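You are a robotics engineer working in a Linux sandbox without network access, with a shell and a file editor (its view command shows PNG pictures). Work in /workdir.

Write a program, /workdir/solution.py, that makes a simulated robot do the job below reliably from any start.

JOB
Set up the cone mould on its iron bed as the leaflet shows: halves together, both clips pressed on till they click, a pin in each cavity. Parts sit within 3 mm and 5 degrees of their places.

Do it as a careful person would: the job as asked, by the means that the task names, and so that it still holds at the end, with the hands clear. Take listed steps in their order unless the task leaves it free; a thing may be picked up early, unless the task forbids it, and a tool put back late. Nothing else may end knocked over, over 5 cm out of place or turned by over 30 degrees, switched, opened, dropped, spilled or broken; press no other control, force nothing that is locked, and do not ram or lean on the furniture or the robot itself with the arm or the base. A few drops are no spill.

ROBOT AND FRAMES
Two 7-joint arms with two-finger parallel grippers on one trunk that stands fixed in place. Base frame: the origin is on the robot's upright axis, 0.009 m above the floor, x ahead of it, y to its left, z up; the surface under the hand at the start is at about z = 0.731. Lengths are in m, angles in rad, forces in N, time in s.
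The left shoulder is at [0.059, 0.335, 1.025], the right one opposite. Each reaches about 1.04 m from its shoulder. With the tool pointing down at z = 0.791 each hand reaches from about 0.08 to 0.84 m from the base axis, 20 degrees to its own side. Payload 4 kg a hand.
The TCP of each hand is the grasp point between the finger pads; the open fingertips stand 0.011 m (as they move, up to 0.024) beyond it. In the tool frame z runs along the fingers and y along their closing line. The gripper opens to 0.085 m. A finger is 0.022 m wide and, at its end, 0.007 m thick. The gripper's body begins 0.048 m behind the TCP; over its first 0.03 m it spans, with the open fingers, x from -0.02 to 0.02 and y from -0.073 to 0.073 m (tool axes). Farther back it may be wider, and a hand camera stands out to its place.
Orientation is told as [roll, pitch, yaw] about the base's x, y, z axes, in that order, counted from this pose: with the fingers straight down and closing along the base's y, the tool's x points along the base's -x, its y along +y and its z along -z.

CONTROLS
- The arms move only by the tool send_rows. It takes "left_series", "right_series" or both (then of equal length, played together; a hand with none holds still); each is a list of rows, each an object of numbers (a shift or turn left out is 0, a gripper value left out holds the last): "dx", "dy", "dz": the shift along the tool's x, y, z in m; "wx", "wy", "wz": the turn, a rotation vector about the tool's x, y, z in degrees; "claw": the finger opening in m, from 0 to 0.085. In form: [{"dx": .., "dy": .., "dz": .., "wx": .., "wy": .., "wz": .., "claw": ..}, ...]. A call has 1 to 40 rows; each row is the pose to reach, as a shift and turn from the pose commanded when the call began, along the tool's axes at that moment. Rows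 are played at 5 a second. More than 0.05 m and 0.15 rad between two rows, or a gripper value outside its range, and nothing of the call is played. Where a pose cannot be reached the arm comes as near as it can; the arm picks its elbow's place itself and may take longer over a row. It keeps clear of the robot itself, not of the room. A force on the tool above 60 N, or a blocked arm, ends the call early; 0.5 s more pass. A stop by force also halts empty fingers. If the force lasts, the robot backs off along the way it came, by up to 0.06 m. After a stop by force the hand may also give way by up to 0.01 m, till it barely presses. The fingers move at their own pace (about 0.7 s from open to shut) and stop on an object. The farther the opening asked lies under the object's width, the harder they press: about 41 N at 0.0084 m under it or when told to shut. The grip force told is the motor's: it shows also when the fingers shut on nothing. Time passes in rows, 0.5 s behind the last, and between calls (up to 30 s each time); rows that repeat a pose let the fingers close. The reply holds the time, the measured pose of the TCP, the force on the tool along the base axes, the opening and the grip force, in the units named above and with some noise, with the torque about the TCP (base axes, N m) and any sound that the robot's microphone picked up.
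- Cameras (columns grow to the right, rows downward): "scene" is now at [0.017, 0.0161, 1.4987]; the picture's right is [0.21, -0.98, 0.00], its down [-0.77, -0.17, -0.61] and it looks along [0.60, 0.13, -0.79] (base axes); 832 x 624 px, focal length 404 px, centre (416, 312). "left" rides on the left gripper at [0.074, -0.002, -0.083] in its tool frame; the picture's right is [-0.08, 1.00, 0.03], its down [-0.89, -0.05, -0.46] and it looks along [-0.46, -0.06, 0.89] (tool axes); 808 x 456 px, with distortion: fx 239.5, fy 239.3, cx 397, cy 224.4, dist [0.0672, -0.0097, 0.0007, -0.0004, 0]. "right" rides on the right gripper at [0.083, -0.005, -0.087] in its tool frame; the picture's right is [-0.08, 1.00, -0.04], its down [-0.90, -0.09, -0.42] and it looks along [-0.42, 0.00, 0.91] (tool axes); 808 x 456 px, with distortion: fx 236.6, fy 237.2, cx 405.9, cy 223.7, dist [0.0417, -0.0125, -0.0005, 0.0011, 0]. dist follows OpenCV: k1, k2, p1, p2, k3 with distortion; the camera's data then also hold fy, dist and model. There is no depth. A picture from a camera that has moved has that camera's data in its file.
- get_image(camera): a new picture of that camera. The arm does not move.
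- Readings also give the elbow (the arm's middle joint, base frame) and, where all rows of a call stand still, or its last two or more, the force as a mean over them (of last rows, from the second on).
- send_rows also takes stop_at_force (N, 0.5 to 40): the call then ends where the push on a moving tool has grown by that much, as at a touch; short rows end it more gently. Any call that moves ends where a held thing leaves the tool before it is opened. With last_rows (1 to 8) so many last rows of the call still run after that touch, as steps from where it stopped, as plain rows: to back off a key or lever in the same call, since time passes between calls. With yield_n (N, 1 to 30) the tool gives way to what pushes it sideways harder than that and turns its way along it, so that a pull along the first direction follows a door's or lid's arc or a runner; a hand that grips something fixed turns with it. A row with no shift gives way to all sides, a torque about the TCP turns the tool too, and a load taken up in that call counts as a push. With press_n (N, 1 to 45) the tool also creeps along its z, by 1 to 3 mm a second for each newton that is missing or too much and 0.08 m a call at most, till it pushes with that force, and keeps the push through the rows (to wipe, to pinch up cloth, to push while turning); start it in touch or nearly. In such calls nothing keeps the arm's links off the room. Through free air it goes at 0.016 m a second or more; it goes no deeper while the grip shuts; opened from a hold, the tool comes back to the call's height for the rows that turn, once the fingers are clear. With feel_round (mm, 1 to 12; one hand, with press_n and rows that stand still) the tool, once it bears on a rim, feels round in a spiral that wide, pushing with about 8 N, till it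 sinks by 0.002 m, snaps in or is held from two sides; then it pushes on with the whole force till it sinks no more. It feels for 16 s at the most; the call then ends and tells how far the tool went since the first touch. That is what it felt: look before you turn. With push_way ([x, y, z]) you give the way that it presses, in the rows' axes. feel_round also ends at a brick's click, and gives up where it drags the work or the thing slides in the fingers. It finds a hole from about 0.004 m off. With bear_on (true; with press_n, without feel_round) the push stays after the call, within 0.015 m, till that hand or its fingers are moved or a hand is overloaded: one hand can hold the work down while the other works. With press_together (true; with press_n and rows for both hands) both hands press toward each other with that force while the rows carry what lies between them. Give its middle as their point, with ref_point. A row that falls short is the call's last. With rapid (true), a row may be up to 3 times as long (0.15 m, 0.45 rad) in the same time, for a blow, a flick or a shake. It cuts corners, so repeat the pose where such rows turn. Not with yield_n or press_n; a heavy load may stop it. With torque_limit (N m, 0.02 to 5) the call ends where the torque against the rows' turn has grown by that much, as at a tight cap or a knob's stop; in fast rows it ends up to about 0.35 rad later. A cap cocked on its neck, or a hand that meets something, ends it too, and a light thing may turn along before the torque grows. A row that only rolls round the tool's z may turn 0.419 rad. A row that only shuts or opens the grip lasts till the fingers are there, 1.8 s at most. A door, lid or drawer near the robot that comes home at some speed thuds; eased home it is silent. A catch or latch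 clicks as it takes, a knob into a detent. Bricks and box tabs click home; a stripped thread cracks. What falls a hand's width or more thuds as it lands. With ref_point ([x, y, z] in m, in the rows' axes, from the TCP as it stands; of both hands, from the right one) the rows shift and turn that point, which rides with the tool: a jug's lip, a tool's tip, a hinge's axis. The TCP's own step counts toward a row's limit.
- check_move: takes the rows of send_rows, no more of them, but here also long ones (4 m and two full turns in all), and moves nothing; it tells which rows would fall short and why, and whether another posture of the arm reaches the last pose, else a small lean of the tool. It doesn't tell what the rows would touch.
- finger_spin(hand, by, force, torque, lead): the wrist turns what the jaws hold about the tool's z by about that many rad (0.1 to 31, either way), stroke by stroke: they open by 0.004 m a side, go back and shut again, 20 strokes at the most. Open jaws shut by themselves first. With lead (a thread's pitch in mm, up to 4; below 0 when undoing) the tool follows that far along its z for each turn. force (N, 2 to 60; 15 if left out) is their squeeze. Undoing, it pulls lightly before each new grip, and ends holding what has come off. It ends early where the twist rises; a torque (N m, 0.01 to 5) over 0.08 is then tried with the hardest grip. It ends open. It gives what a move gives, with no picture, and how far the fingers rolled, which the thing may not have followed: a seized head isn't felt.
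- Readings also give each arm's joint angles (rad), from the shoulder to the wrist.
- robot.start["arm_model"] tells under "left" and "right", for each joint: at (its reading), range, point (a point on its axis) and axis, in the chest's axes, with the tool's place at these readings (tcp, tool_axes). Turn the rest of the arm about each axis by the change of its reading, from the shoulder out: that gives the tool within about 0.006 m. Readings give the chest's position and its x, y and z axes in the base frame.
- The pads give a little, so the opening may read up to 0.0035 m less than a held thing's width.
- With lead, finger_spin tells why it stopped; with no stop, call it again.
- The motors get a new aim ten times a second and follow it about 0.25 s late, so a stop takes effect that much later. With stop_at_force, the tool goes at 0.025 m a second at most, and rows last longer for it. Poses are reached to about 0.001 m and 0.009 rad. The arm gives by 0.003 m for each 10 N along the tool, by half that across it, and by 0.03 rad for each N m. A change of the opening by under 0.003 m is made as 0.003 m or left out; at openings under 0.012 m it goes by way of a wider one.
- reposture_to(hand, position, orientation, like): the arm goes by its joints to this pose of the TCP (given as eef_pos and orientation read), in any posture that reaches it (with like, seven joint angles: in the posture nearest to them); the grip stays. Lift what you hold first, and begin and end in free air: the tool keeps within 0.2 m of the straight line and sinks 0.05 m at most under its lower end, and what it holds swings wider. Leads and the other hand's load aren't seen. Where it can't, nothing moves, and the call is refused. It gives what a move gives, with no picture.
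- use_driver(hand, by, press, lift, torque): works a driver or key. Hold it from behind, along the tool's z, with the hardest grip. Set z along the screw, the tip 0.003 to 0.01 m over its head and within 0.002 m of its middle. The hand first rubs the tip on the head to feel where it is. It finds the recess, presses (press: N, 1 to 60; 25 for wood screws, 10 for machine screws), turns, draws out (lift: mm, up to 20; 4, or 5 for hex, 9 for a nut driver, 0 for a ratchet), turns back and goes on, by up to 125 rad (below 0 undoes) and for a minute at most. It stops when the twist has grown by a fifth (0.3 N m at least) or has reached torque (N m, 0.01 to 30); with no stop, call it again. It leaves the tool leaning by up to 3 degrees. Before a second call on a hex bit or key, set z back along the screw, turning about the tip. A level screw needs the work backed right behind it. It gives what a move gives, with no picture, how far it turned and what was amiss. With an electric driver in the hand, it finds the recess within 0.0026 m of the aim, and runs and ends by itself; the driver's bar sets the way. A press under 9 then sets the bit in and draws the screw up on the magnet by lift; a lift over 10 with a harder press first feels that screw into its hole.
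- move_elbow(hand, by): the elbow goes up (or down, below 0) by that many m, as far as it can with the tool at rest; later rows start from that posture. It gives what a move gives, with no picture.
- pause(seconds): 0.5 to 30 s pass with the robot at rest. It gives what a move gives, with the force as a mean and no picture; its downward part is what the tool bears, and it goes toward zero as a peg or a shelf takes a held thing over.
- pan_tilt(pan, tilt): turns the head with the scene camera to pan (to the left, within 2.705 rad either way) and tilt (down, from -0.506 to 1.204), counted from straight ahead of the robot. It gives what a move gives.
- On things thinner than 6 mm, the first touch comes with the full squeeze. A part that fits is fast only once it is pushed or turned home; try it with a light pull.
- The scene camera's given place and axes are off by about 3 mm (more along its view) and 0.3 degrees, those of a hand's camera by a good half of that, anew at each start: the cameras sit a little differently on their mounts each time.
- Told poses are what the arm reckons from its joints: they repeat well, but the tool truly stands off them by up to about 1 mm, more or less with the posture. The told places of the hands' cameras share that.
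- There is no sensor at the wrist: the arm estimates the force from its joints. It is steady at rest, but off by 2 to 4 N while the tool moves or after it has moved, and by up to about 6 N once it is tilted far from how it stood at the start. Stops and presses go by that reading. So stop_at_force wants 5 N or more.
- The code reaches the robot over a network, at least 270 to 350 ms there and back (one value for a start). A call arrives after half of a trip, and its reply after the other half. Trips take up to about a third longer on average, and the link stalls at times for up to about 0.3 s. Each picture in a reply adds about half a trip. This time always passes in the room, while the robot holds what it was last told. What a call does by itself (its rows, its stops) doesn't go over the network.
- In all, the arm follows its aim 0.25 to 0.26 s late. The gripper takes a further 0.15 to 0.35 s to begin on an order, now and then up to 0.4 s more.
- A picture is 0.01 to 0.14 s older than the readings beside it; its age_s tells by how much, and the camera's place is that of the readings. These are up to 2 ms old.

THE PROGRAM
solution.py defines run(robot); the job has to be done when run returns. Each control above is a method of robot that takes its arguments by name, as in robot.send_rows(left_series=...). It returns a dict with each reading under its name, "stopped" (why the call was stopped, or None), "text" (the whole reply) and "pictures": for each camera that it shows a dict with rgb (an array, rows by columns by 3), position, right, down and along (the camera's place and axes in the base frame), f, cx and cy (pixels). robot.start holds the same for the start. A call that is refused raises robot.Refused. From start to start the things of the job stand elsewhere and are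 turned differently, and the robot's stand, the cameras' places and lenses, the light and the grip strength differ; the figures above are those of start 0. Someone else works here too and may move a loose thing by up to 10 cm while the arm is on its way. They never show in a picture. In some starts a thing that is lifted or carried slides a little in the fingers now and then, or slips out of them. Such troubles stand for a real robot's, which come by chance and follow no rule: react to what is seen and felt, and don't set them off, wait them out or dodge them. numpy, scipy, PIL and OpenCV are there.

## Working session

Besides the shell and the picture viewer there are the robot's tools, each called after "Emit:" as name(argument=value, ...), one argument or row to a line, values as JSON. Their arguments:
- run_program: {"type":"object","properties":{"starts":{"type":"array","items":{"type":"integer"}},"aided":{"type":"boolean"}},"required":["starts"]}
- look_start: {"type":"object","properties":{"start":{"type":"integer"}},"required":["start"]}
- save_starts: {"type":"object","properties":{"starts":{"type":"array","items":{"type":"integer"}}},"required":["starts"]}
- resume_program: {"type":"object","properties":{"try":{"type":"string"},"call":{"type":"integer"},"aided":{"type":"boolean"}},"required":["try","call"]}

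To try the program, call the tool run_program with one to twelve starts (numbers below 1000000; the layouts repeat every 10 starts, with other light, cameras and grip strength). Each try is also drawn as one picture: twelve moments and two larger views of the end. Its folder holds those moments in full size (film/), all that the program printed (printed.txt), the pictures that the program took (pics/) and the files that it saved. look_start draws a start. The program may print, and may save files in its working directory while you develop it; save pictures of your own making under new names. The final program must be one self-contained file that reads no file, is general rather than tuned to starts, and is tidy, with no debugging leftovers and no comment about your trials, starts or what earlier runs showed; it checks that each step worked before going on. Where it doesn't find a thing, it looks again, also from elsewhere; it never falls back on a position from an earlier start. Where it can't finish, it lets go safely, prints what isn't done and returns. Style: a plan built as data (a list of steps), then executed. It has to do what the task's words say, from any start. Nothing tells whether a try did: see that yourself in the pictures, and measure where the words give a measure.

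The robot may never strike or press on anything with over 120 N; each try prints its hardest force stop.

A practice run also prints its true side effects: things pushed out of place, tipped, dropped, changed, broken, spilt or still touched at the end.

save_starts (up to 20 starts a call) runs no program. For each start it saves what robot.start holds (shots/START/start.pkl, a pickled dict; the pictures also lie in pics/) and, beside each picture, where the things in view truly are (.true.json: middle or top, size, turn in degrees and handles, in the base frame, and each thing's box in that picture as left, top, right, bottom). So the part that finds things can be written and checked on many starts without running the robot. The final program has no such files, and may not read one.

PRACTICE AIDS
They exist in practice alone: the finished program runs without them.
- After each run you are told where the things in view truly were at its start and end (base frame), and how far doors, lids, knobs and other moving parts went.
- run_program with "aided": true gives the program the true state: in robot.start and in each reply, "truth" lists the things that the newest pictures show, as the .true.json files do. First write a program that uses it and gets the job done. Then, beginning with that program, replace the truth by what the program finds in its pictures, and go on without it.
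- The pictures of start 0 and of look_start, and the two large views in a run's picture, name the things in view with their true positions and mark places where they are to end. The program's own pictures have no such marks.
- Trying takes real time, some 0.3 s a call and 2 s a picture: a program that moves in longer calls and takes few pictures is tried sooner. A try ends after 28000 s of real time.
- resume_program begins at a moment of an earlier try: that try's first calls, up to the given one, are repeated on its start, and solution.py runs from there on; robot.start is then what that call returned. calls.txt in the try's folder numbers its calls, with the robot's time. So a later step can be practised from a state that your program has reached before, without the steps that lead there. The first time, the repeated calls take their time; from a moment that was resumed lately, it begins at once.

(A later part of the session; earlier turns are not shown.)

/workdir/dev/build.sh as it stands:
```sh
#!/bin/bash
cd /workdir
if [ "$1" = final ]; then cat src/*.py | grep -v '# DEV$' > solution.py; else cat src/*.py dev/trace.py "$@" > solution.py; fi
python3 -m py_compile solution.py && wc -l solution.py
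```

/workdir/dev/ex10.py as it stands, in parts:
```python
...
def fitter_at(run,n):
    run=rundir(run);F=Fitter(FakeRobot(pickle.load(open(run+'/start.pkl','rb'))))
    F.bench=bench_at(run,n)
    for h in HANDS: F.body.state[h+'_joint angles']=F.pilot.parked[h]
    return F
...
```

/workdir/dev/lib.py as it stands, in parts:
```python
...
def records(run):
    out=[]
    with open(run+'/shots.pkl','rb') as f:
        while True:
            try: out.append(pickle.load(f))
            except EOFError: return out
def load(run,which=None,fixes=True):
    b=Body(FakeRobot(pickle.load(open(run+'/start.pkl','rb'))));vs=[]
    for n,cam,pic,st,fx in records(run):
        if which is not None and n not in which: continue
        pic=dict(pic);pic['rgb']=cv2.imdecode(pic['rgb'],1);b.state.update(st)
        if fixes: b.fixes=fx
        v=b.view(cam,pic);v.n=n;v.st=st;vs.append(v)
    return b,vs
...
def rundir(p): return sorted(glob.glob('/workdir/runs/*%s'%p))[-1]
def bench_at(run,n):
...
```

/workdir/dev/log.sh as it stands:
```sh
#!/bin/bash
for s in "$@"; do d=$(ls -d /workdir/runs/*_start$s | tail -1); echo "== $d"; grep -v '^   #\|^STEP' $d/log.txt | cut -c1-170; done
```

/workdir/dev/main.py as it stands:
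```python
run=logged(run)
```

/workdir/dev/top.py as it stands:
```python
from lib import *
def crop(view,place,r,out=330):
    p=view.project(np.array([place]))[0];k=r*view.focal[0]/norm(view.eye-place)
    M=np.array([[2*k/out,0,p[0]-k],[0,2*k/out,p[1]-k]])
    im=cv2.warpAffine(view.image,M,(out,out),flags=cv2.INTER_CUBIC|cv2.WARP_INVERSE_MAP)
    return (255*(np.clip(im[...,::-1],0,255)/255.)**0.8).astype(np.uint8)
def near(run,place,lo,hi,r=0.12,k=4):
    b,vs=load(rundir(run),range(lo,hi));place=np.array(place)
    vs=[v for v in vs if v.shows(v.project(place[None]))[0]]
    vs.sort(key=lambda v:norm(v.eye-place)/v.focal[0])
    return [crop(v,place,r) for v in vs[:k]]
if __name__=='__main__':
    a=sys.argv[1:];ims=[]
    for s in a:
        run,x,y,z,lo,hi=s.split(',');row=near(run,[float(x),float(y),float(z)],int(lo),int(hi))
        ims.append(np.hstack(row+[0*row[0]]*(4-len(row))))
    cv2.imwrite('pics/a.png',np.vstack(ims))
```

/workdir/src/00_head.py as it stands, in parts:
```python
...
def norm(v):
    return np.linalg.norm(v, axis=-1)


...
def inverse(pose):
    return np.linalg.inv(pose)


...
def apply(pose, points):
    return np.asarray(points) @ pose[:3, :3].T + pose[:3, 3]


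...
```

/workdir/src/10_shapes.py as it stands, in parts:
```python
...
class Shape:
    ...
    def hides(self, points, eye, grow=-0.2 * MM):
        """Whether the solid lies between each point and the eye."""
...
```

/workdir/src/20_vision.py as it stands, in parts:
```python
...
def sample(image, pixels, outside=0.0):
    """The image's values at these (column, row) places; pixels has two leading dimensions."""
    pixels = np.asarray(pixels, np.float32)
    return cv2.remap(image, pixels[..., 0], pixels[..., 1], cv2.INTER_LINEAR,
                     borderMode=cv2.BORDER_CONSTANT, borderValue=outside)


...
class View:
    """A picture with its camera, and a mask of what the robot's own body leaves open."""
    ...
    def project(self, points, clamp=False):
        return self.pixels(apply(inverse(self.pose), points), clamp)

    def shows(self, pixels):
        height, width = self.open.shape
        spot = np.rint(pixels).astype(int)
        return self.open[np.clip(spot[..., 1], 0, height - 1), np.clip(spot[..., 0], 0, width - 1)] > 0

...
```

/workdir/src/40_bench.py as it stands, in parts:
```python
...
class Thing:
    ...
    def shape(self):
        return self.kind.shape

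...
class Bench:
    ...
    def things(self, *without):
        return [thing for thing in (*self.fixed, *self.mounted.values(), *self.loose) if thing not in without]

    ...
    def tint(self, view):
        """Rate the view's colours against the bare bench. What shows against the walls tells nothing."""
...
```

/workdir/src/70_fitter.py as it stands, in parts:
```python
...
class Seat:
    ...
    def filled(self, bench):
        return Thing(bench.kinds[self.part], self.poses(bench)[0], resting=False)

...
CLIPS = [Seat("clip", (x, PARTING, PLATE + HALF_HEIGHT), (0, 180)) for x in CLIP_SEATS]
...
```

Emit:
run_program(
  starts=[41,43,46],
)

```text
start 41: the program ran to its end; ended at 868 s after 346 calls; force stops 0; side effects: none; picture: runs/018_start41/film.png
truly, at the start (base frame, m): dark mould half middle [0.457, 0.092, 0.754], turned -95.0 degrees; pale mould half middle [0.675, -0.144, 0.754], turned -117.0 degrees; piercing pin middle [0.689, 0.32, 0.746], turned 127.0 degrees; piercing pin middle [0.497, 0.326, 0.746], turned 148.0 degrees; piercing pin middle [0.63, 0.134, 0.746], turned 81.0 degrees; piercing pin middle [0.584, 0.198, 0.746], turned 88.0 degrees; red spring clip middle [0.735, -0.006, 0.739], turned 95.0 degrees; red spring clip middle [0.51, -0.144, 0.739], turned -89.0 degrees; burr spindle middle [0.68, -0.449, 0.805], turned -92.0 degrees; ring burr middle [0.498, -0.469, 0.743], turned -144.0 degrees; mould leaflet middle [0.909, -0.038, 0.869], turned -97.0 degrees; powder drawer middle [0.598, -0.533, 0.748], turned -54.0 degrees
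truly, at the end (base frame, m): dark mould half middle [0.639, -0.012, 0.764], turned -92.0 degrees; pale mould half middle [0.623, -0.011, 0.764], turned -92.0 degrees; piercing pin middle [0.633, -0.026, 0.778], turned 87.0 degrees; piercing pin middle [0.631, -0.057, 0.778], turned 88.0 degrees; piercing pin middle [0.634, 0.004, 0.778], turned 75.0 degrees; piercing pin middle [0.635, 0.034, 0.778], turned 40.0 degrees; red spring clip middle [0.636, 0.061, 0.773], turned 88.0 degrees; red spring clip middle [0.63, -0.084, 0.773], turned -92.0 degrees; ring burr middle [0.498, -0.469, 0.743], turned -144.0 degrees; powder drawer middle [0.598, -0.533, 0.748], turned -54.0 degrees
#51 stand the pale half in front of it: the pale half does not come down on the bed
#346 The cone mould is set up.

start 43: the program ran to its end; ended at 668 s after 274 calls; force stops 0; side effects: none; picture: runs/018_start43/film.png
truly, at the start (base frame, m): dark mould half middle [0.651, 0.041, 0.753], turned 121.0 degrees; pale mould half middle [0.925, 0.491, 0.753], turned -27.0 degrees; piercing pin middle [0.519, 0.263, 0.745], turned -92.0 degrees; piercing pin middle [0.593, 0.196, 0.745], turned 179.0 degrees; piercing pin middle [0.649, 0.34, 0.745], turned 154.0 degrees; piercing pin middle [0.572, 0.482, 0.745], turned 136.0 degrees; red spring clip middle [0.722, -0.102, 0.739], turned -157.0 degrees; red spring clip middle [0.605, -0.237, 0.739], turned -144.0 degrees; ring burr middle [0.72, -0.29, 0.742], turned -77.0 degrees; burr spindle middle [0.803, -0.271, 0.809], turned -86.0 degrees; powder drawer middle [0.67, -0.408, 0.747], turned -73.0 degrees
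truly, at the end (base frame, m): dark mould half middle [0.715, 0.159, 0.762], turned -86.0 degrees; pale mould half middle [0.701, 0.159, 0.762], turned -86.0 degrees; piercing pin middle [0.709, 0.174, 0.776], turned 82.0 degrees; piercing pin middle [0.711, 0.145, 0.776], turned 81.0 degrees; piercing pin middle [0.707, 0.202, 0.776], turned 82.0 degrees; piercing pin middle [0.713, 0.116, 0.776], turned 94.0 degrees; red spring clip middle [0.706, 0.228, 0.771], turned 94.0 degrees; red spring clip middle [0.714, 0.09, 0.771], turned -87.0 degrees
#274 The cone mould is set up.

start 46: the program ran to its end; ended at 892 s after 340 calls; force stops 0; side effects: none; picture: runs/018_start46/film.png
truly, at the start (base frame, m): dark mould half middle [0.396, 0.32, 0.759], turned 20.0 degrees; pale mould half middle [0.81, -0.254, 0.759], turned -46.0 degrees; piercing pin middle [0.62, 0.235, 0.751], turned -71.0 degrees; piercing pin middle [0.756, 0.349, 0.751], turned 45.0 degrees; piercing pin middle [0.693, 0.01, 0.751], turned 171.0 degrees; piercing pin middle [0.558, 0.197, 0.751], turned -11.0 degrees; red spring clip middle [0.659, -0.19, 0.745], turned 5.0 degrees; red spring clip middle [0.545, -0.068, 0.745], turned -66.0 degrees; ring burr middle [0.618, -0.427, 0.749], turned -111.0 degrees; burr spindle middle [0.762, -0.404, 0.817], turned -84.0 degrees; mould leaflet middle [0.864, 0.046, 0.873], turned -83.0 degrees
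truly, at the end (base frame, m): dark mould half middle [0.653, 0.022, 0.768], turned -84.0 degrees; pale mould half middle [0.639, 0.02, 0.768], turned -84.0 degrees; piercing pin middle [0.649, 0.007, 0.782], turned 60.0 degrees; piercing pin middle [0.647, 0.035, 0.782], turned 79.0 degrees; piercing pin middle [0.643, 0.064, 0.782], turned -167.0 degrees; piercing pin middle [0.652, -0.023, 0.782], turned 95.0 degrees; red spring clip middle [0.656, -0.048, 0.777], turned -83.0 degrees; red spring clip middle [0.64, 0.09, 0.777], turned -83.0 degrees; ring burr middle [0.618, -0.427, 0.749], turned -111.0 degrees
#340 The cone mould is set up.
```

```bash
cd /workdir && for s in 41 43 46; do sed -n '/STEP settle/,$p' runs/018_start$s/log.txt | grep 'stop_\|half\|STEP' | cut -c1-130; done;  grep -h '^STEP' runs/018*/log.txt | sort | uniq -c | sort -rn | awk '$1!=3'; grep -h -A9 'INJECT pin' runs/018_start46/log.txt | grep 'INJ\|stop_\|insp' | cut -c1-120; python3 - <<'E'
import json
d=json.load(open('/workdir/shots/0/pics/000_scene.true.json'));print(d.keys());print([t['name'] for t in d['things']]);print({k:v for k,v in d.items() if k!='things'})
E
```

```text
STEP settle the mould against the fence
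   #336 841 send l 3 [584.6  -8.8 767.7] e[ 0.2  0.5 -0.5] F [ 2 -1 -1] w0.0 stop_=8.0
   #337 844 send l 10 [595.6 -10.2 768.1] e[-1.8 -0.3 -0. ] F [-4  0  1] w0.0 stop_=15
STEP check the mould
inspect dark half q0.74 [-1.  -0.2  0. ] 0.0
inspect pale half q0.80 [-0.6 -0.2 -0.1] 0.1
STEP settle the mould against the fence
   #262 638 send l 3 [662.2 157.2 768.9] e[-0.2 -0.1 -0.2] F [2 1 1] w0.0 stop_=8.0
   #263 641 send l 10 [673.6 158.4 769. ] e[-1.1  0.3 -0. ] F [-2  0  1] w0.0 stop_=15
STEP check the mould
inspect dark half q0.84 [ 0.3  0.3 -0.2] 0.1
inspect pale half q0.82 [ 0.1  0.5 -0.1] 0.0
STEP settle the mould against the fence
   #330 865 send l 3 [600.1  14.4 774.7] e[-0.3 -0.5 -0.2] F [1 2 2] w0.0 stop_=8.0
   #331 868 send l 10 [610.6  15.9 775.1] e[-2.  -0.4  0.3] F [-3  1  3] w0.0 stop_=15
STEP check the mould
inspect dark half q0.85 [-0.7 -0.8 -0.1] 0.1
inspect pale half q0.86 [-0.4 -0.6 -0.1] 0.1
      4 STEP stand the pale half in front of it
      4 STEP make room around the bed
INJECT pin [-3.8  1.7  0. ]
   #177 468 send l 3 [631.5 -27.8 813.8] e[0.4 1.2 1.1] F [2 2 6] w14.5 stop_=8.0
   #178 470 send l 5 [631.7 -28.1 813.6] e[0.6 0.9 4.9] F [ 1  3 11] w14.5 stop_=8.0
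   #180 473 send l 2 [631.7 -30.1 813.9] e[0.4 1.7 1.1] F [2 4 3] w14.5 stop_=8.0
   #181 475 send l 5 [631.8 -30.2 813.7] e[0.5 1.6 4.9] F [0 5 9] w14.5 stop_=8.0
   #183 478 send l 2 [630.8 -26.1 812.4] e[-0.1  0.3  0.3] F [2 1 2] w14.5 stop_=8.0
   #184 479 send l 5 [631.  -25.7 810.1] e[0.1 0.7 2. ] F [0 3 6] w14.5 stop_=8.0
INJECT pin [2.7 4.3 0. ]
   #204 539 send r 3 [628.3  16.4 824.8] e[0.5 0.6 0.9] F [4 0 3] w14.5 stop_=8.0
   #205 540 send r 5 [628.4  16.5 824.7] e[0.6 0.7 4.8] F [ 2 -1  8] w14.5 stop_=8.0
   #207 543 send r 2 [629.1  14.1 824.6] e[0.6 0.1 0.9] F [2 0 2] w14.5 stop_=8.0
   #208 545 send r 5 [629.2  14.2 824.4] e[0.7 0.2 4.7] F [ 0 -1  8] w14.5 stop_=8.0
   #210 548 send r 2 [627.7  17.  824.5] e[-0.1 -0.7  0.3] F [2 0 2] w14.5 stop_=8.0
   #211 550 send r 5 [628.1  17.2 824.5] e[ 0.3 -0.5  4.3] F [ 1 -1  6] w14.5 stop_=8.0
INJECT pin [2.9 2.5 0. ]
   #253 664 send r 3 [622.9  41.2 813. ] e[ 0.6  0.4 -0.1] F [ 4  2 -2] w14.5 stop_=8.0
   #254 666 send r 5 [622.7  41.1 812.1] e[0.4 0.3 3. ] F [4 1 3] w14.5 stop_=8.0
   #256 669 send r 2 [622.3  39.4 812.5] e[-0.  -0.  -0.2] F [ 4  1 -2] w14.5 stop_=8.0
   #257 671 send r 5 [623.   39.5 808.6] e[ 0.7  0.1 -0.1] F [ 4  0 -1] w14.5 stop_=8.0
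INJECT pin [-4.  -0.4  0. ]
   #314 828 send r 3 [622.1  62.  815.7] e[-0.5  0.8  0.4] F [2 3 0] w13.9 stop_=8.0
   #315 830 send r 5 [622.5  61.9 815.6] e[-0.1  0.7  4.3] F [1 2 5] w13.9 stop_=8.0
   #317 832 send r 2 [622.5  60.3 816.4] e[-0.   1.7  0.9] F [3 4 0] w13.9 stop_=8.0
   #318 834 send r 5 [622.7  60.2 815.6] e[0.1 1.6 4.1] F [2 3 4] w13.9 stop_=8.0
   #320 837 send r 2 [622.4  63.3 815.3] e[0.1 0.6 0.1] F [ 3  3 -2] w13.9 stop_=8.0
   #321 839 send r 5 [621.6  64.2 811.9] e[-0.8  1.5  0.7] F [2 3 2] w13.9 stop_=8.0
dict_keys(['time_s', 'things'])
['dark mould half', 'pale mould half', 'piercing pin', 'piercing pin', 'piercing pin', 'piercing pin', 'red spring clip', 'red spring clip', 'ring burr', 'burr spindle', 'powder drawer', 'mould leaflet']
{'time_s': 0.0}
```

View /workdir/runs/018_start46/film.png

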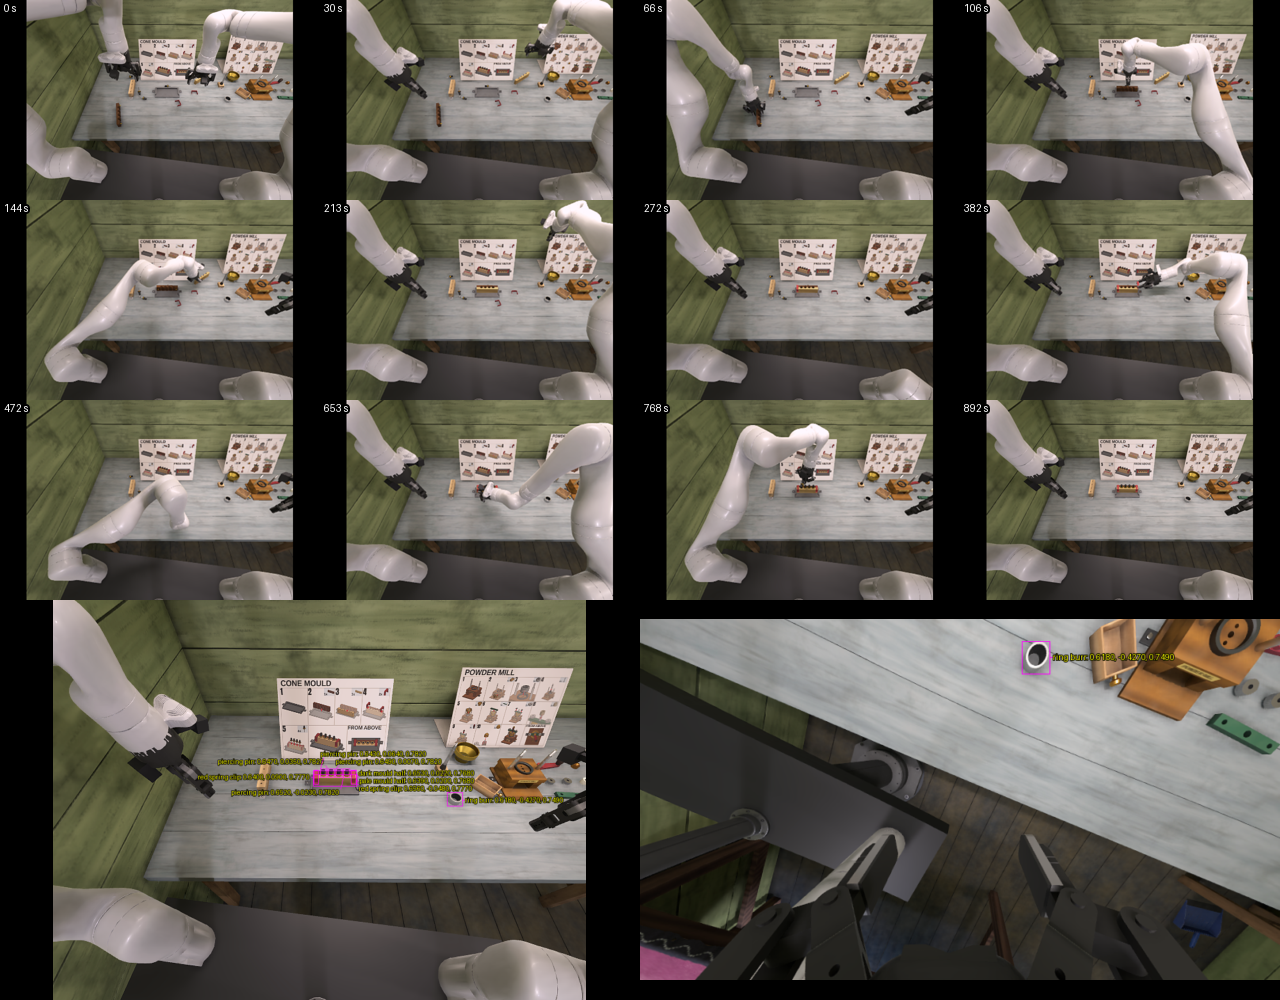

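```bash
cd /workdir && dev/build.sh dev/main.py
```

```text
2298 solution.py
```

Emit:
run_program(
  starts=[60,61,62,63,64,65,66,67,68,69],
)

```text
start 60: the program ran to its end; ended at 721 s after 277 calls; force stops 0; side effects: none; picture: runs/019_start60/film.png
truly, at the start (base frame, m): dark mould half middle [0.476, -0.156, 0.755], turned 55.0 degrees; pale mould half middle [0.82, 0.22, 0.755], turned 81.0 degrees; piercing pin middle [0.503, 0.12, 0.746], turned 167.0 degrees; piercing pin middle [0.528, 0.264, 0.746], turned -68.0 degrees; piercing pin middle [0.716, -0.022, 0.746], turned 125.0 degrees; piercing pin middle [0.619, 0.11, 0.746], turned -76.0 degrees; red spring clip middle [0.715, -0.184, 0.739], turned 167.0 degrees; red spring clip middle [0.779, -0.032, 0.739], turned 0.0 degrees; ring burr middle [0.561, -0.5, 0.742], turned -110.0 degrees; burr spindle middle [0.697, -0.516, 0.81], turned -91.0 degrees
truly, at the end (base frame, m): dark mould half middle [0.643, -0.081, 0.765], turned -91.0 degrees; pale mould half middle [0.628, -0.081, 0.765], turned -91.0 degrees; piercing pin middle [0.637, -0.097, 0.779], turned 69.0 degrees; piercing pin middle [0.638, -0.066, 0.779], turned 72.0 degrees; piercing pin middle [0.638, -0.034, 0.779], turned 178.0 degrees; piercing pin middle [0.637, -0.129, 0.779], turned -156.0 degrees; red spring clip middle [0.639, -0.006, 0.774], turned 88.0 degrees; red spring clip middle [0.637, -0.156, 0.774], turned -91.0 degrees; ring burr middle [0.561, -0.5, 0.742], turned -110.0 degrees
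#106 put the right clip on: the right arm was stopped on its way: stopped in row 32 (right hand): the held thing left the tool; the commanded pose is now t
#157 put a pin in cavity 4: the right arm was stopped on its way: stopped (right hand): the held thing left the tool; the commanded pose is now the measure
#277 The cone mould is set up.

start 61: the program ran to its end; ended at 789 s after 292 calls; force stops 0; side effects: none; picture: runs/019_start61/film.png
truly, at the start (base frame, m): dark mould half middle [0.457, 0.092, 0.754], turned -95.0 degrees; pale mould half middle [0.675, -0.144, 0.754], turned -117.0 degrees; piercing pin middle [0.689, 0.32, 0.746], turned 127.0 degrees; piercing pin middle [0.497, 0.326, 0.746], turned 148.0 degrees; piercing pin middle [0.63, 0.133, 0.746], turned 81.0 degrees; piercing pin middle [0.584, 0.198, 0.746], turned 88.0 degrees; red spring clip middle [0.735, -0.007, 0.739], turned 95.0 degrees; red spring clip middle [0.51, -0.144, 0.739], turned -89.0 degrees
truly, at the end (base frame, m): dark mould half middle [0.639, -0.012, 0.764], turned -92.0 degrees; pale mould half middle [0.623, -0.012, 0.764], turned -92.0 degrees; piercing pin middle [0.631, -0.058, 0.778], turned 87.0 degrees; piercing pin middle [0.633, -0.027, 0.778], turned -17.0 degrees; piercing pin middle [0.634, 0.003, 0.778], turned 38.0 degrees; piercing pin middle [0.635, 0.033, 0.778], turned 45.0 degrees; red spring clip middle [0.636, 0.06, 0.773], turned 87.0 degrees; red spring clip middle [0.63, -0.085, 0.773], turned -92.0 degrees; ring burr middle [0.498, -0.47, 0.743], turned -144.0 degrees; powder drawer middle [0.598, -0.533, 0.748], turned -55.0 degrees
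#124 put a pin in cavity 4: the left arm was stopped on its way: stopped (left hand): the held thing left the tool; the commanded pose is now the measured 
#290 The cone mould is set up.

start 62: the program ran to its end; ended at 639 s after 249 calls; force stops 0; side effects: none; picture: runs/019_start62/film.png
truly, at the start (base frame, m): dark mould half middle [0.465, -0.27, 0.762], turned 18.0 degrees; pale mould half middle [0.735, 0.054, 0.762], turned -57.0 degrees; piercing pin middle [0.487, -0.036, 0.754], turned -156.0 degrees; piercing pin middle [0.929, 0.168, 0.754], turned 81.0 degrees; piercing pin middle [0.518, 0.054, 0.754], turned 5.0 degrees; piercing pin middle [0.752, -0.093, 0.754], turned 10.0 degrees; red spring clip middle [0.63, -0.273, 0.747], turned -155.0 degrees; red spring clip middle [0.608, -0.392, 0.747], turned 19.0 degrees; ring burr middle [0.546, -0.49, 0.75], turned -119.0 degrees; burr spindle middle [0.696, -0.535, 0.815], turned -93.0 degrees; powder drawer middle [0.539, -0.619, 0.756], turned -146.0 degrees
truly, at the end (base frame, m): dark mould half middle [0.657, -0.098, 0.772], turned -93.0 degrees; pale mould half middle [0.641, -0.098, 0.772], turned -93.0 degrees; piercing pin middle [0.65, -0.114, 0.787], turned 72.0 degrees; piercing pin middle [0.653, -0.052, 0.787], turned 88.0 degrees; piercing pin middle [0.649, -0.145, 0.787], turned 73.0 degrees; piercing pin middle [0.652, -0.082, 0.787], turned 42.0 degrees; red spring clip middle [0.655, -0.024, 0.781], turned -92.0 degrees; red spring clip middle [0.648, -0.173, 0.781], turned -93.0 degrees; ring burr middle [0.546, -0.49, 0.75], turned -119.0 degrees; powder drawer middle [0.539, -0.619, 0.756], turned -146.0 degrees
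#249 The cone mould is set up.

start 63: the program ran to its end; ended at 656 s after 247 calls; force stops 0; side effects: none; picture: runs/019_start63/film.png
truly, at the start (base frame, m): dark mould half middle [0.651, 0.041, 0.753], turned 121.0 degrees; pale mould half middle [0.925, 0.491, 0.753], turned -27.0 degrees; piercing pin middle [0.519, 0.263, 0.745], turned -92.0 degrees; piercing pin middle [0.593, 0.196, 0.745], turned 179.0 degrees; piercing pin middle [0.649, 0.34, 0.745], turned 154.0 degrees; piercing pin middle [0.572, 0.482, 0.745], turned 136.0 degrees; red spring clip middle [0.722, -0.102, 0.739], turned -157.0 degrees; red spring clip middle [0.605, -0.237, 0.739], turned -144.0 degrees; ring burr middle [0.72, -0.29, 0.742], turned -77.0 degrees
truly, at the end (base frame, m): dark mould half middle [0.715, 0.159, 0.762], turned -86.0 degrees; pale mould half middle [0.701, 0.158, 0.762], turned -86.0 degrees; piercing pin middle [0.711, 0.145, 0.776], turned 34.0 degrees; piercing pin middle [0.712, 0.116, 0.776], turned 80.0 degrees; piercing pin middle [0.709, 0.173, 0.776], turned 64.0 degrees; piercing pin middle [0.707, 0.202, 0.776], turned 94.0 degrees; red spring clip middle [0.706, 0.228, 0.771], turned 93.0 degrees; red spring clip middle [0.714, 0.09, 0.771], turned -86.0 degrees
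#247 The cone mould is set up.

start 64: the program ran to its end; ended at 819 s after 314 calls; force stops 0; side effects: none; picture: runs/019_start64/film.png
truly, at the start (base frame, m): dark mould half middle [0.709, 0.095, 0.773], turned -22.0 degrees; pale mould half middle [0.763, -0.212, 0.773], turned 90.0 degrees; piercing pin middle [0.759, 0.249, 0.792], turned -40.0 degrees; piercing pin middle [0.843, 0.147, 0.765], turned -117.0 degrees; piercing pin middle [0.666, 0.311, 0.765], turned -93.0 degrees; piercing pin middle [0.829, -0.093, 0.765], turned 8.0 degrees; red spring clip middle [0.545, -0.205, 0.757], turned -136.0 degrees; red spring clip middle [0.639, -0.412, 0.757], turned 86.0 degrees; ring burr middle [0.575, -0.508, 0.761], turned -75.0 degrees; burr spindle middle [0.747, -0.479, 0.827], turned -90.0 degrees
truly, at the end (base frame, m): dark mould half middle [0.69, -0.043, 0.783], turned -90.0 degrees; pale mould half middle [0.674, -0.043, 0.783], turned -90.0 degrees; piercing pin middle [0.685, -0.091, 0.799], turned -86.0 degrees; piercing pin middle [0.684, -0.027, 0.799], turned 75.0 degrees; piercing pin middle [0.684, -0.059, 0.799], turned 26.0 degrees; piercing pin middle [0.685, 0.005, 0.799], turned 30.0 degrees; red spring clip middle [0.684, -0.12, 0.793], turned -90.0 degrees; red spring clip middle [0.685, 0.034, 0.794], turned -90.0 degrees; ring burr middle [0.575, -0.508, 0.761], turned -75.0 degrees
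#84 press the left clip till it clicks: the clip is not to be seen in its place
#105 press the left clip till it clicks: the clip is not to be seen in its place
#126 press the left clip till it clicks: the clip is not to be seen in its place
#194 put a pin in cavity 3: the hand was stopped: stopped in row 5 (left hand): the held thing left the tool; the commanded pose is now the measured one
#296 put the left clip on: no loose clip is to be seen
#314 Not done: press the left clip till it clicks

start 65: the program ran to its end; ended at 899 s after 342 calls; force stops 0; side effects: none; picture: runs/019_start65/film.png
truly, at the start (base frame, m): dark mould half middle [0.633, 0.272, 0.754], turned -31.0 degrees; pale mould half middle [0.515, -0.151, 0.754], turned 89.0 degrees; piercing pin middle [0.67, -0.1, 0.746], turned -15.0 degrees; piercing pin middle [0.733, -0.048, 0.746], turned -51.0 degrees; piercing pin middle [0.827, 0.187, 0.746], turned -128.0 degrees; piercing pin middle [0.423, -0.069, 0.746], turned -53.0 degrees; red spring clip middle [0.688, -0.221, 0.739], turned 145.0 degrees; red spring clip middle [0.606, -0.335, 0.739], turned -82.0 degrees
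truly, at the end (base frame, m): dark mould half middle [0.625, -0.103, 0.764], turned -96.0 degrees; pale mould half middle [0.609, -0.102, 0.764], turned -96.0 degrees; piercing pin middle [0.618, -0.118, 0.779], turned 73.0 degrees; piercing pin middle [0.624, -0.057, 0.779], turned 69.0 degrees; piercing pin middle [0.621, -0.087, 0.779], turned 44.0 degrees; piercing pin middle [0.615, -0.149, 0.779], turned 80.0 degrees; red spring clip middle [0.627, -0.029, 0.773], turned -95.0 degrees; red spring clip middle [0.612, -0.177, 0.773], turned -96.0 degrees; ring burr middle [0.469, -0.508, 0.743], turned -100.0 degrees; burr spindle middle [0.639, -0.541, 0.807], turned -96.0 degrees; powder drawer middle [0.498, -0.654, 0.747], turned -83.0 degrees
#88 put the left clip on: the jaws missed the clip
#113 put the left clip on: the hand was stopped: stopped in row 6 (right hand): the held thing left the tool; the commanded pose is now the measured one
#252 put a pin in cavity 2: the hand was stopped: stopped in row 4 (left hand): the held thing left the tool; the commanded pose is now the measured one
#341 The cone mould is set up.

start 66: the program ran to its end; ended at 797 s after 307 calls; force stops 0; side effects: none; picture: runs/019_start66/film.png
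truly, at the start (base frame, m): dark mould half middle [0.396, 0.32, 0.759], turned 20.0 degrees; pale mould half middle [0.81, -0.254, 0.759], turned -46.0 degrees; piercing pin middle [0.62, 0.235, 0.751], turned -71.0 degrees; piercing pin middle [0.756, 0.349, 0.751], turned 45.0 degrees; piercing pin middle [0.693, 0.01, 0.751], turned 171.0 degrees; piercing pin middle [0.558, 0.197, 0.751], turned -11.0 degrees; red spring clip middle [0.659, -0.19, 0.745], turned 5.0 degrees; red spring clip middle [0.545, -0.068, 0.745], turned -66.0 degrees
truly, at the end (base frame, m): dark mould half middle [0.653, 0.022, 0.768], turned -84.0 degrees; pale mould half middle [0.639, 0.02, 0.768], turned -84.0 degrees; piercing pin middle [0.646, 0.036, 0.782], turned 46.0 degrees; piercing pin middle [0.649, 0.007, 0.782], turned 81.0 degrees; piercing pin middle [0.643, 0.065, 0.782], turned -171.0 degrees; piercing pin middle [0.653, -0.022, 0.782], turned 97.0 degrees; red spring clip middle [0.656, -0.048, 0.777], turned -84.0 degrees; red spring clip middle [0.64, 0.09, 0.777], turned -83.0 degrees; ring burr middle [0.618, -0.427, 0.749], turned -111.0 degrees
#307 The cone mould is set up.

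start 67: the program ran to its end; ended at 628 s after 243 calls; force stops 0; side effects: none; picture: runs/019_start67/film.png
truly, at the start (base frame, m): dark mould half middle [0.551, 0.27, 0.762], turned -6.0 degrees; pale mould half middle [0.43, -0.068, 0.762], turned -140.0 degrees; piercing pin middle [0.498, 0.396, 0.755], turned -114.0 degrees; piercing pin middle [0.525, 0.14, 0.755], turned -78.0 degrees; piercing pin middle [0.693, 0.338, 0.755], turned -59.0 degrees; piercing pin middle [0.614, 0.43, 0.755], turned -175.0 degrees; red spring clip middle [0.689, -0.166, 0.748], turned -122.0 degrees; red spring clip middle [0.76, -0.246, 0.748], turned -56.0 degrees; ring burr middle [0.627, -0.351, 0.752], turned -65.0 degrees
truly, at the end (base frame, m): dark mould half middle [0.696, 0.106, 0.772], turned -85.0 degrees; pale mould half middle [0.681, 0.105, 0.772], turned -85.0 degrees; piercing pin middle [0.689, 0.121, 0.785], turned 81.0 degrees; piercing pin middle [0.692, 0.092, 0.785], turned 80.0 degrees; piercing pin middle [0.687, 0.15, 0.785], turned 20.0 degrees; piercing pin middle [0.694, 0.063, 0.785], turned 80.0 degrees; red spring clip middle [0.684, 0.175, 0.781], turned 95.0 degrees; red spring clip middle [0.697, 0.037, 0.781], turned -84.0 degrees; ring burr middle [0.627, -0.351, 0.752], turned -65.0 degrees
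#243 The cone mould is set up.

start 68: the program ran to its end; ended at 732 s after 271 calls; force stops 0; side effects: none; picture: runs/019_start68/film.png
truly, at the start (base frame, m): dark mould half middle [0.58, 0.215, 0.76], turned 91.0 degrees; pale mould half middle [0.617, -0.124, 0.76], turned -70.0 degrees; piercing pin middle [0.523, 0.008, 0.752], turned -17.0 degrees; piercing pin middle [0.734, 0.223, 0.752], turned 31.0 degrees; piercing pin middle [0.621, 0.372, 0.752], turned 50.0 degrees; piercing pin middle [0.713, 0.055, 0.752], turned 138.0 degrees; red spring clip middle [0.787, -0.079, 0.746], turned -103.0 degrees; red spring clip middle [0.709, -0.177, 0.746], turned -119.0 degrees; burr spindle middle [0.761, -0.38, 0.819], turned -86.0 degrees; ring burr middle [0.669, -0.441, 0.749], turned -47.0 degrees
truly, at the end (base frame, m): dark mould half middle [0.669, 0.05, 0.77], turned -86.0 degrees; pale mould half middle [0.654, 0.049, 0.77], turned -86.0 degrees; piercing pin middle [0.667, 0.004, 0.784], turned 94.0 degrees; piercing pin middle [0.663, 0.065, 0.784], turned 80.0 degrees; piercing pin middle [0.66, 0.095, 0.784], turned 60.0 degrees; piercing pin middle [0.665, 0.035, 0.784], turned 130.0 degrees; red spring clip middle [0.669, -0.023, 0.779], turned -86.0 degrees; red spring clip middle [0.659, 0.121, 0.779], turned -85.0 degrees
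#271 The cone mould is set up.

start 69: the program ran to its end; ended at 857 s after 338 calls; force stops 0; side effects: none; picture: runs/019_start69/film.png
truly, at the start (base frame, m): dark mould half middle [0.501, -0.106, 0.761], turned 162.0 degrees; pale mould half middle [0.692, -0.178, 0.761], turned 50.0 degrees; piercing pin middle [0.542, 0.079, 0.754], turned -52.0 degrees; piercing pin middle [0.694, 0.177, 0.754], turned -69.0 degrees; piercing pin middle [0.676, 0.1, 0.754], turned 49.0 degrees; piercing pin middle [0.785, 0.076, 0.754], turned 60.0 degrees; red spring clip middle [0.526, -0.029, 0.747], turned -170.0 degrees; red spring clip middle [0.71, -0.292, 0.747], turned -116.0 degrees; burr spindle middle [0.674, -0.486, 0.816], turned -97.0 degrees; ring burr middle [0.528, -0.523, 0.751], turned -55.0 degrees
truly, at the end (base frame, m): dark mould half middle [0.667, -0.047, 0.77], turned -97.0 degrees; pale mould half middle [0.652, -0.045, 0.77], turned -97.0 degrees; piercing pin middle [0.656, -0.089, 0.784], turned 69.0 degrees; piercing pin middle [0.66, -0.061, 0.784], turned 22.0 degrees; piercing pin middle [0.667, -0.003, 0.784], turned 5.0 degrees; piercing pin middle [0.663, -0.031, 0.784], turned 68.0 degrees; red spring clip middle [0.67, 0.022, 0.779], turned 83.0 degrees; red spring clip middle [0.653, -0.115, 0.78], turned -97.0 degrees; ring burr middle [0.528, -0.523, 0.751], turned -55.0 degrees; powder drawer middle [0.553, -0.605, 0.756], turned -74.0 degrees; burr spindle middle [0.674, -0.486, 0.816], turned -97.0 degrees
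#102 put the right clip on: the clip is no longer where it was
#140 press the right clip till it clicks: the clip is not to be seen in its place
#162 press the right clip till it clicks: the clip is not to be seen in its place
#181 press the right clip till it clicks: the clip is not to be seen in its place
#334 Not done: press the right clip till it clicks
```

```bash
cd /workdir && for s in 64 69; do dev/log.sh $s | grep -B2 -A4 'not to be seen in' | cut -c1-90 | head -16; done; dev/log.sh 64 | grep -B9 'no loose clip' | cut -c1-80; cat > dev/ex19.py <<'E'
from top import *
from ex10 import *
ims=[]
for run,n,seat in (('019_start64',84,CLIPS[0]),('019_start69',140,CLIPS[1])):
    F=fitter_at(run,n);B=F.bench;b,vs=load(rundir(run),[n]);v=B.tint(vs[0]);t=seat.filled(B)
    ims.append(crop(v,t.place,0.06));w=copy.copy(v);w.image=np.dstack([v.tints['red']]*3)*255;ims.append(crop(w,t.place,0.06))
    print(sample(v.image,v.project(apply(t.pose,[[0,0,0.003]]))[None]),np.median(v.image.reshape(-1,3),0))
cv2.imwrite('pics/a.png',np.hstack(ims))
E
python3 dev/ex19.py
```

```text
inspect pale half q0.87 [-0.1  0.1  0.1] 0.1
inspect clip q0.29 [0.2 0.2 1.2] 0.4
press the left clip till it clicks: the clip is not to be seen in its place
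inspect dark half q0.81 [-0.4 -0.4 -0.2] 0.0
inspect pale half q0.77 [-0.4 -0.1  0.1] 0.1
inspect clip q0.46 [-0.2  0.3  1.5] 0.7
inspect clip q0.09 [ 3.3 -1.9 -2.2] 1.0
--
inspect pale half q0.88 [-0.2  0.3  0.2] 0.1
inspect clip q0.30 [0.1 0.1 1.6] 0.3
press the left clip till it clicks: the clip is not to be seen in its place
inspect dark half q0.75 [-0.3 -0.4 -0.3] 0.0
inspect pale half q0.76 [-0.5 -0.3  0. ] 0.2
inspect clip q0.70 [-0.   0.3  1. ] 0.3
inspect clip q0.07 [ 3.2 -1.1 -2.7] 0.4
--
inspect pale half q0.84 [ 0.3 -1.7  0.3] 0.8
inspect clip q0.24 [0.7 0.9 2.2] 3.2
press the right clip till it clicks: the clip is not to be seen in its place
inspect dark half q0.73 [-0.  -2.7  0.7] 0.9
inspect pale half q0.79 [-0.1 -2.5  0.3] 0.8
inspect clip q0.68 [ 0.  -0.9 -0.5] 1.8
inspect clip q0.65 [0.9 1.  0.9] 0.2
--
inspect pale half q0.84 [ 0.3 -1.5  0.3] 0.8
inspect clip q0.29 [0.6 0.9 2.2] 1.5
press the right clip till it clicks: the clip is not to be seen in its place
inspect dark half q0.80 [-0.1 -2.5  0.4] 0.9
inspect pale half q0.79 [ 0.  -2.5  0.1] 0.6
inspect clip q0.69 [ 0.1 -0.9 -0.2] 1.5
inspect clip q0.71 [0.7 0.7 1. ] 1.1
--
inspect pin q0.62 [ 0.5 -0.3 -0. ] 0.3
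inspect dark half q0.87 [ 0.4  0.5 -0.1] 0.1
inspect pale half q0.81 [ 0.2  0.5 -0.1] 0.1
inspect clip q0.30 [0.3 0.3 1.3] 0.5
inspect clip q0.41 [ 0.3 -0.2  0.6] 0.5
inspect pin q0.69 [ 0.8  0.2 -0.3] 0.6
inspect pin q0.71 [ 0.4 -0.3 -0.2] 0.5
inspect pin q0.69 [-0.3  0.  -0.8] 1.2
inspect pin q0.68 [ 0.5  0.5 -0.4] 0.3
put the left clip on: no loose clip is to be seen
[[[126.8736  66.8208  44.0225]]] [136.7226 137.6389 129.106 ]
[[[114.5228  65.5213  44.9255]]] [133.9903 133.9736 123.7106]
```

View /workdir/pics/a.png

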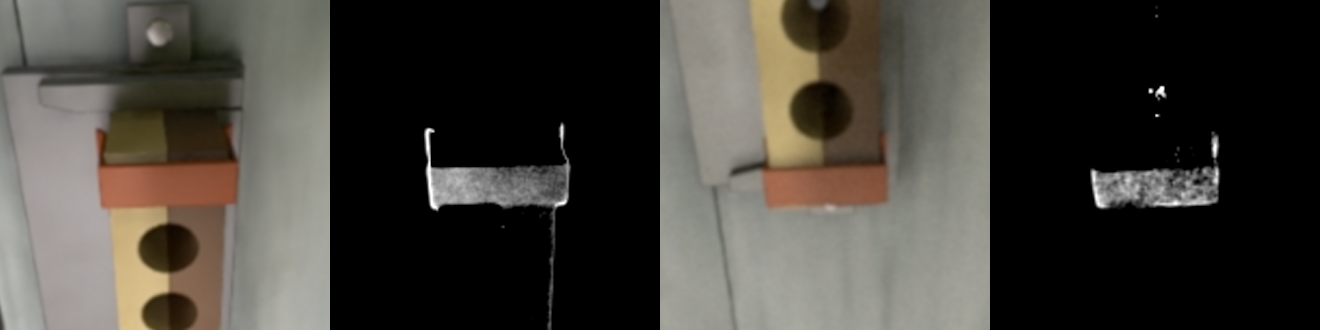

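Emit:
save_starts(
  starts=[1000,1001,1002,1003,1004,1005,1006,1007,1008,1009,1010,1011,1012,1013,1014,1015,1016,1017,1018,1019],
)

```text
shots/1000: start.pkl, pics/000_scene.true.json, pics/000_right.true.json, pics/000_left.true.json
shots/1001: start.pkl, pics/000_scene.true.json, pics/000_right.true.json, pics/000_left.true.json
shots/1002: start.pkl, pics/000_scene.true.json, pics/000_right.true.json, pics/000_left.true.json
shots/1003: start.pkl, pics/000_scene.true.json, pics/000_right.true.json, pics/000_left.true.json
shots/1004: start.pkl, pics/000_scene.true.json, pics/000_right.true.json, pics/000_left.true.json
shots/1005: start.pkl, pics/000_scene.true.json, pics/000_right.true.json, pics/000_left.true.json
shots/1006: start.pkl, pics/000_scene.true.json, pics/000_right.true.json, pics/000_left.true.json
shots/1007: start.pkl, pics/000_scene.true.json, pics/000_right.true.json, pics/000_left.true.json
shots/1008: start.pkl, pics/000_scene.true.json, pics/000_right.true.json, pics/000_left.true.json
shots/1009: start.pkl, pics/000_scene.true.json, pics/000_right.true.json, pics/000_left.true.json
shots/1010: start.pkl, pics/000_scene.true.json, pics/000_right.true.json, pics/000_left.true.json
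shots/1011: start.pkl, pics/000_scene.true.json, pics/000_right.true.json, pics/000_left.true.json
shots/1012: start.pkl, pics/000_scene.true.json, pics/000_right.true.json, pics/000_left.true.json
shots/1013: start.pkl, pics/000_scene.true.json, pics/000_right.true.json, pics/000_left.true.json
shots/1014: start.pkl, pics/000_scene.true.json, pics/000_right.true.json, pics/000_left.true.json
shots/1015: start.pkl, pics/000_scene.true.json, pics/000_right.true.json, pics/000_left.true.json
shots/1016: start.pkl, pics/000_scene.true.json, pics/000_right.true.json, pics/000_left.true.json
shots/1017: start.pkl, pics/000_scene.true.json, pics/000_right.true.json, pics/000_left.true.json
shots/1018: start.pkl, pics/000_scene.true.json, pics/000_right.true.json, pics/000_left.true.json
shots/1019: start.pkl, pics/000_scene.true.json, pics/000_right.true.json, pics/000_left.true.json
```

```bash
cd /workdir && cat > dev/hue2.py <<'E'
from ex10 import *
from multiprocessing import Pool
cv2.setNumThreads(1)
import inspect as I
_lt=View.learn_tints
def lt(self,bench_points):
    _lt(self,bench_points)
    pixels=self.project(bench_points);pixels=pixels[self.shows(pixels)];colours=sample(self.image,pixels[None])[0]
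    warmth=np.log((colours[:,0]+8)/(colours[:,2]+8));self.ref=np.median(colours[warmth<=np.percentile(warmth,25)+0.15],axis=0)
View.learn_tints=lt
def one(run):
    R=records(run);ns=[r[0] for r in R][7:];out={}
    b,vs=load(run,ns)
    for v in vs:
        if v.camera=='scene' or v.st[v.camera+'_width']<0.08: continue
        try: B=bench_at(run,v.n)
        except IndexError: continue
        T=[t for t in B.things() if t.kind.probes and norm(t.place-v.eye)<0.21]
        if not T: continue
        B.tint(v)
        for t in T:
            for tint,_,P in t.kind.probes[:1]:
                P=apply(t.pose,P);px=v.project(P);ok=v.shows(px)
                for o in B.things(t): ok&=~o.shape.hides(apply(inverse(o.pose),P),apply(inverse(o.pose),v.eye))
                if ok.sum()<6: continue
                c=np.log((sample(v.image,px[ok][None])[0]+8)/(v.ref+8));r,y=c[:,0]-c[:,1],c[:,1]-c[:,2];s=np.hypot(r,y);k=s>=np.median(s)
                out.setdefault(t.kind.name[:4],[]).append((np.degrees(np.arctan2(y[k].mean(),r[k].mean())),np.median(s)))
    return run[-2:]+' '+' '.join('%s %3.0f..%3.0f s%.2f'%(k,*np.percentile(np.array(out[k])[:,0],(15,85)),np.median(np.array(out[k])[:,1])) for k in ('clip','dark','pale','pin') if k in out)
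if __name__=='__main__':
    runs={r[-2:]:r for r in sorted(glob.glob('runs/01[2-9]*'))}
    with Pool(2) as p:
        for s in p.imap(one,runs.values()): print(s)
E
export OMP_NUM_THREADS=1 OPENBLAS_NUM_THREADS=1; python3 dev/hue2.py
```

```text
40 clip  -7..  1 s0.72 dark  46.. 52 s0.43 pale  62.. 71 s0.40 pin  66.. 71 s0.64
41 clip  -1.. 12 s0.60 dark  28.. 38 s0.35 pale  59.. 60 s0.37 pin  71.. 76 s0.86
44 clip  10.. 22 s0.59 dark  36.. 42 s0.48 pale  58.. 62 s0.42 pin  74.. 78 s0.78
45 clip  -4..  3 s0.69 dark  46.. 52 s0.42 pale  65.. 70 s0.47 pin  74.. 76 s0.80
46 clip -10.. -1 s0.64 dark  30.. 46 s0.40 pale  40.. 63 s0.44 pin  65.. 75 s0.58
47 clip   4.. 11 s0.58 dark  35.. 42 s0.49 pale  60.. 64 s0.45 pin  65.. 70 s0.61
48 clip   3.. 11 s0.58 dark  44.. 47 s0.47 pale  60.. 67 s0.44 pin  69.. 74 s0.83
49 clip -15.. -3 s0.63 dark  18.. 29 s0.46 pale  45.. 51 s0.40 pin  76.. 81 s0.82
51 clip  12.. 19 s0.60 dark  46.. 51 s0.36 pale  63.. 72 s0.35 pin  78.. 80 s0.63
52 clip  -7.. -2 s0.77 dark  40.. 50 s0.53 pale  63.. 67 s0.49 pin  75.. 78 s0.92
53 clip  -2..  1 s0.69 dark  47.. 50 s0.47 pale  55.. 66 s0.46 pin  70.. 74 s0.89
42 clip  17.. 27 s0.65 dark  54.. 60 s0.60 pale  66.. 72 s0.58 pin  70.. 73 s0.87
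43 clip  -6..  4 s0.59 dark  37.. 45 s0.45 pale  57.. 62 s0.47 pin  72.. 75 s0.60
60 clip  19.. 25 s0.62 dark  38.. 42 s0.44 pale  51.. 62 s0.39 pin  77.. 81 s1.08
61 clip   6.. 17 s0.81 dark  50.. 56 s0.51 pale  69.. 73 s0.51 pin  73.. 76 s0.74
62 clip   2..  6 s0.67 dark  27.. 42 s0.45 pale  43.. 55 s0.38 pin  78.. 81 s1.02
63 clip  -8.. -2 s0.68 dark  44.. 49 s0.38 pale  61.. 65 s0.21 pin  76.. 79 s0.81
64 clip  25.. 40 s0.73 dark  41.. 50 s0.45 pale  59.. 64 s0.36 pin  75.. 78 s0.88
65 clip  -3.. 10 s0.68 dark  42.. 53 s0.37 pale  60.. 70 s0.39 pin  77.. 81 s1.03
66 clip  -5..  5 s0.84 dark  37.. 46 s0.45 pale  53.. 65 s0.43 pin  72.. 76 s0.88
67 clip  -1..  9 s0.58 dark  30.. 36 s0.50 pale  57.. 59 s0.43 pin  67.. 72 s0.86
68 clip  -4..  4 s0.61 dark  51.. 56 s0.53 pale  66.. 72 s0.48 pin  72.. 76 s0.78
69 clip  20.. 32 s0.59 dark  40.. 53 s0.42 pale  61.. 69 s0.41 pin  71.. 74 s0.73
```

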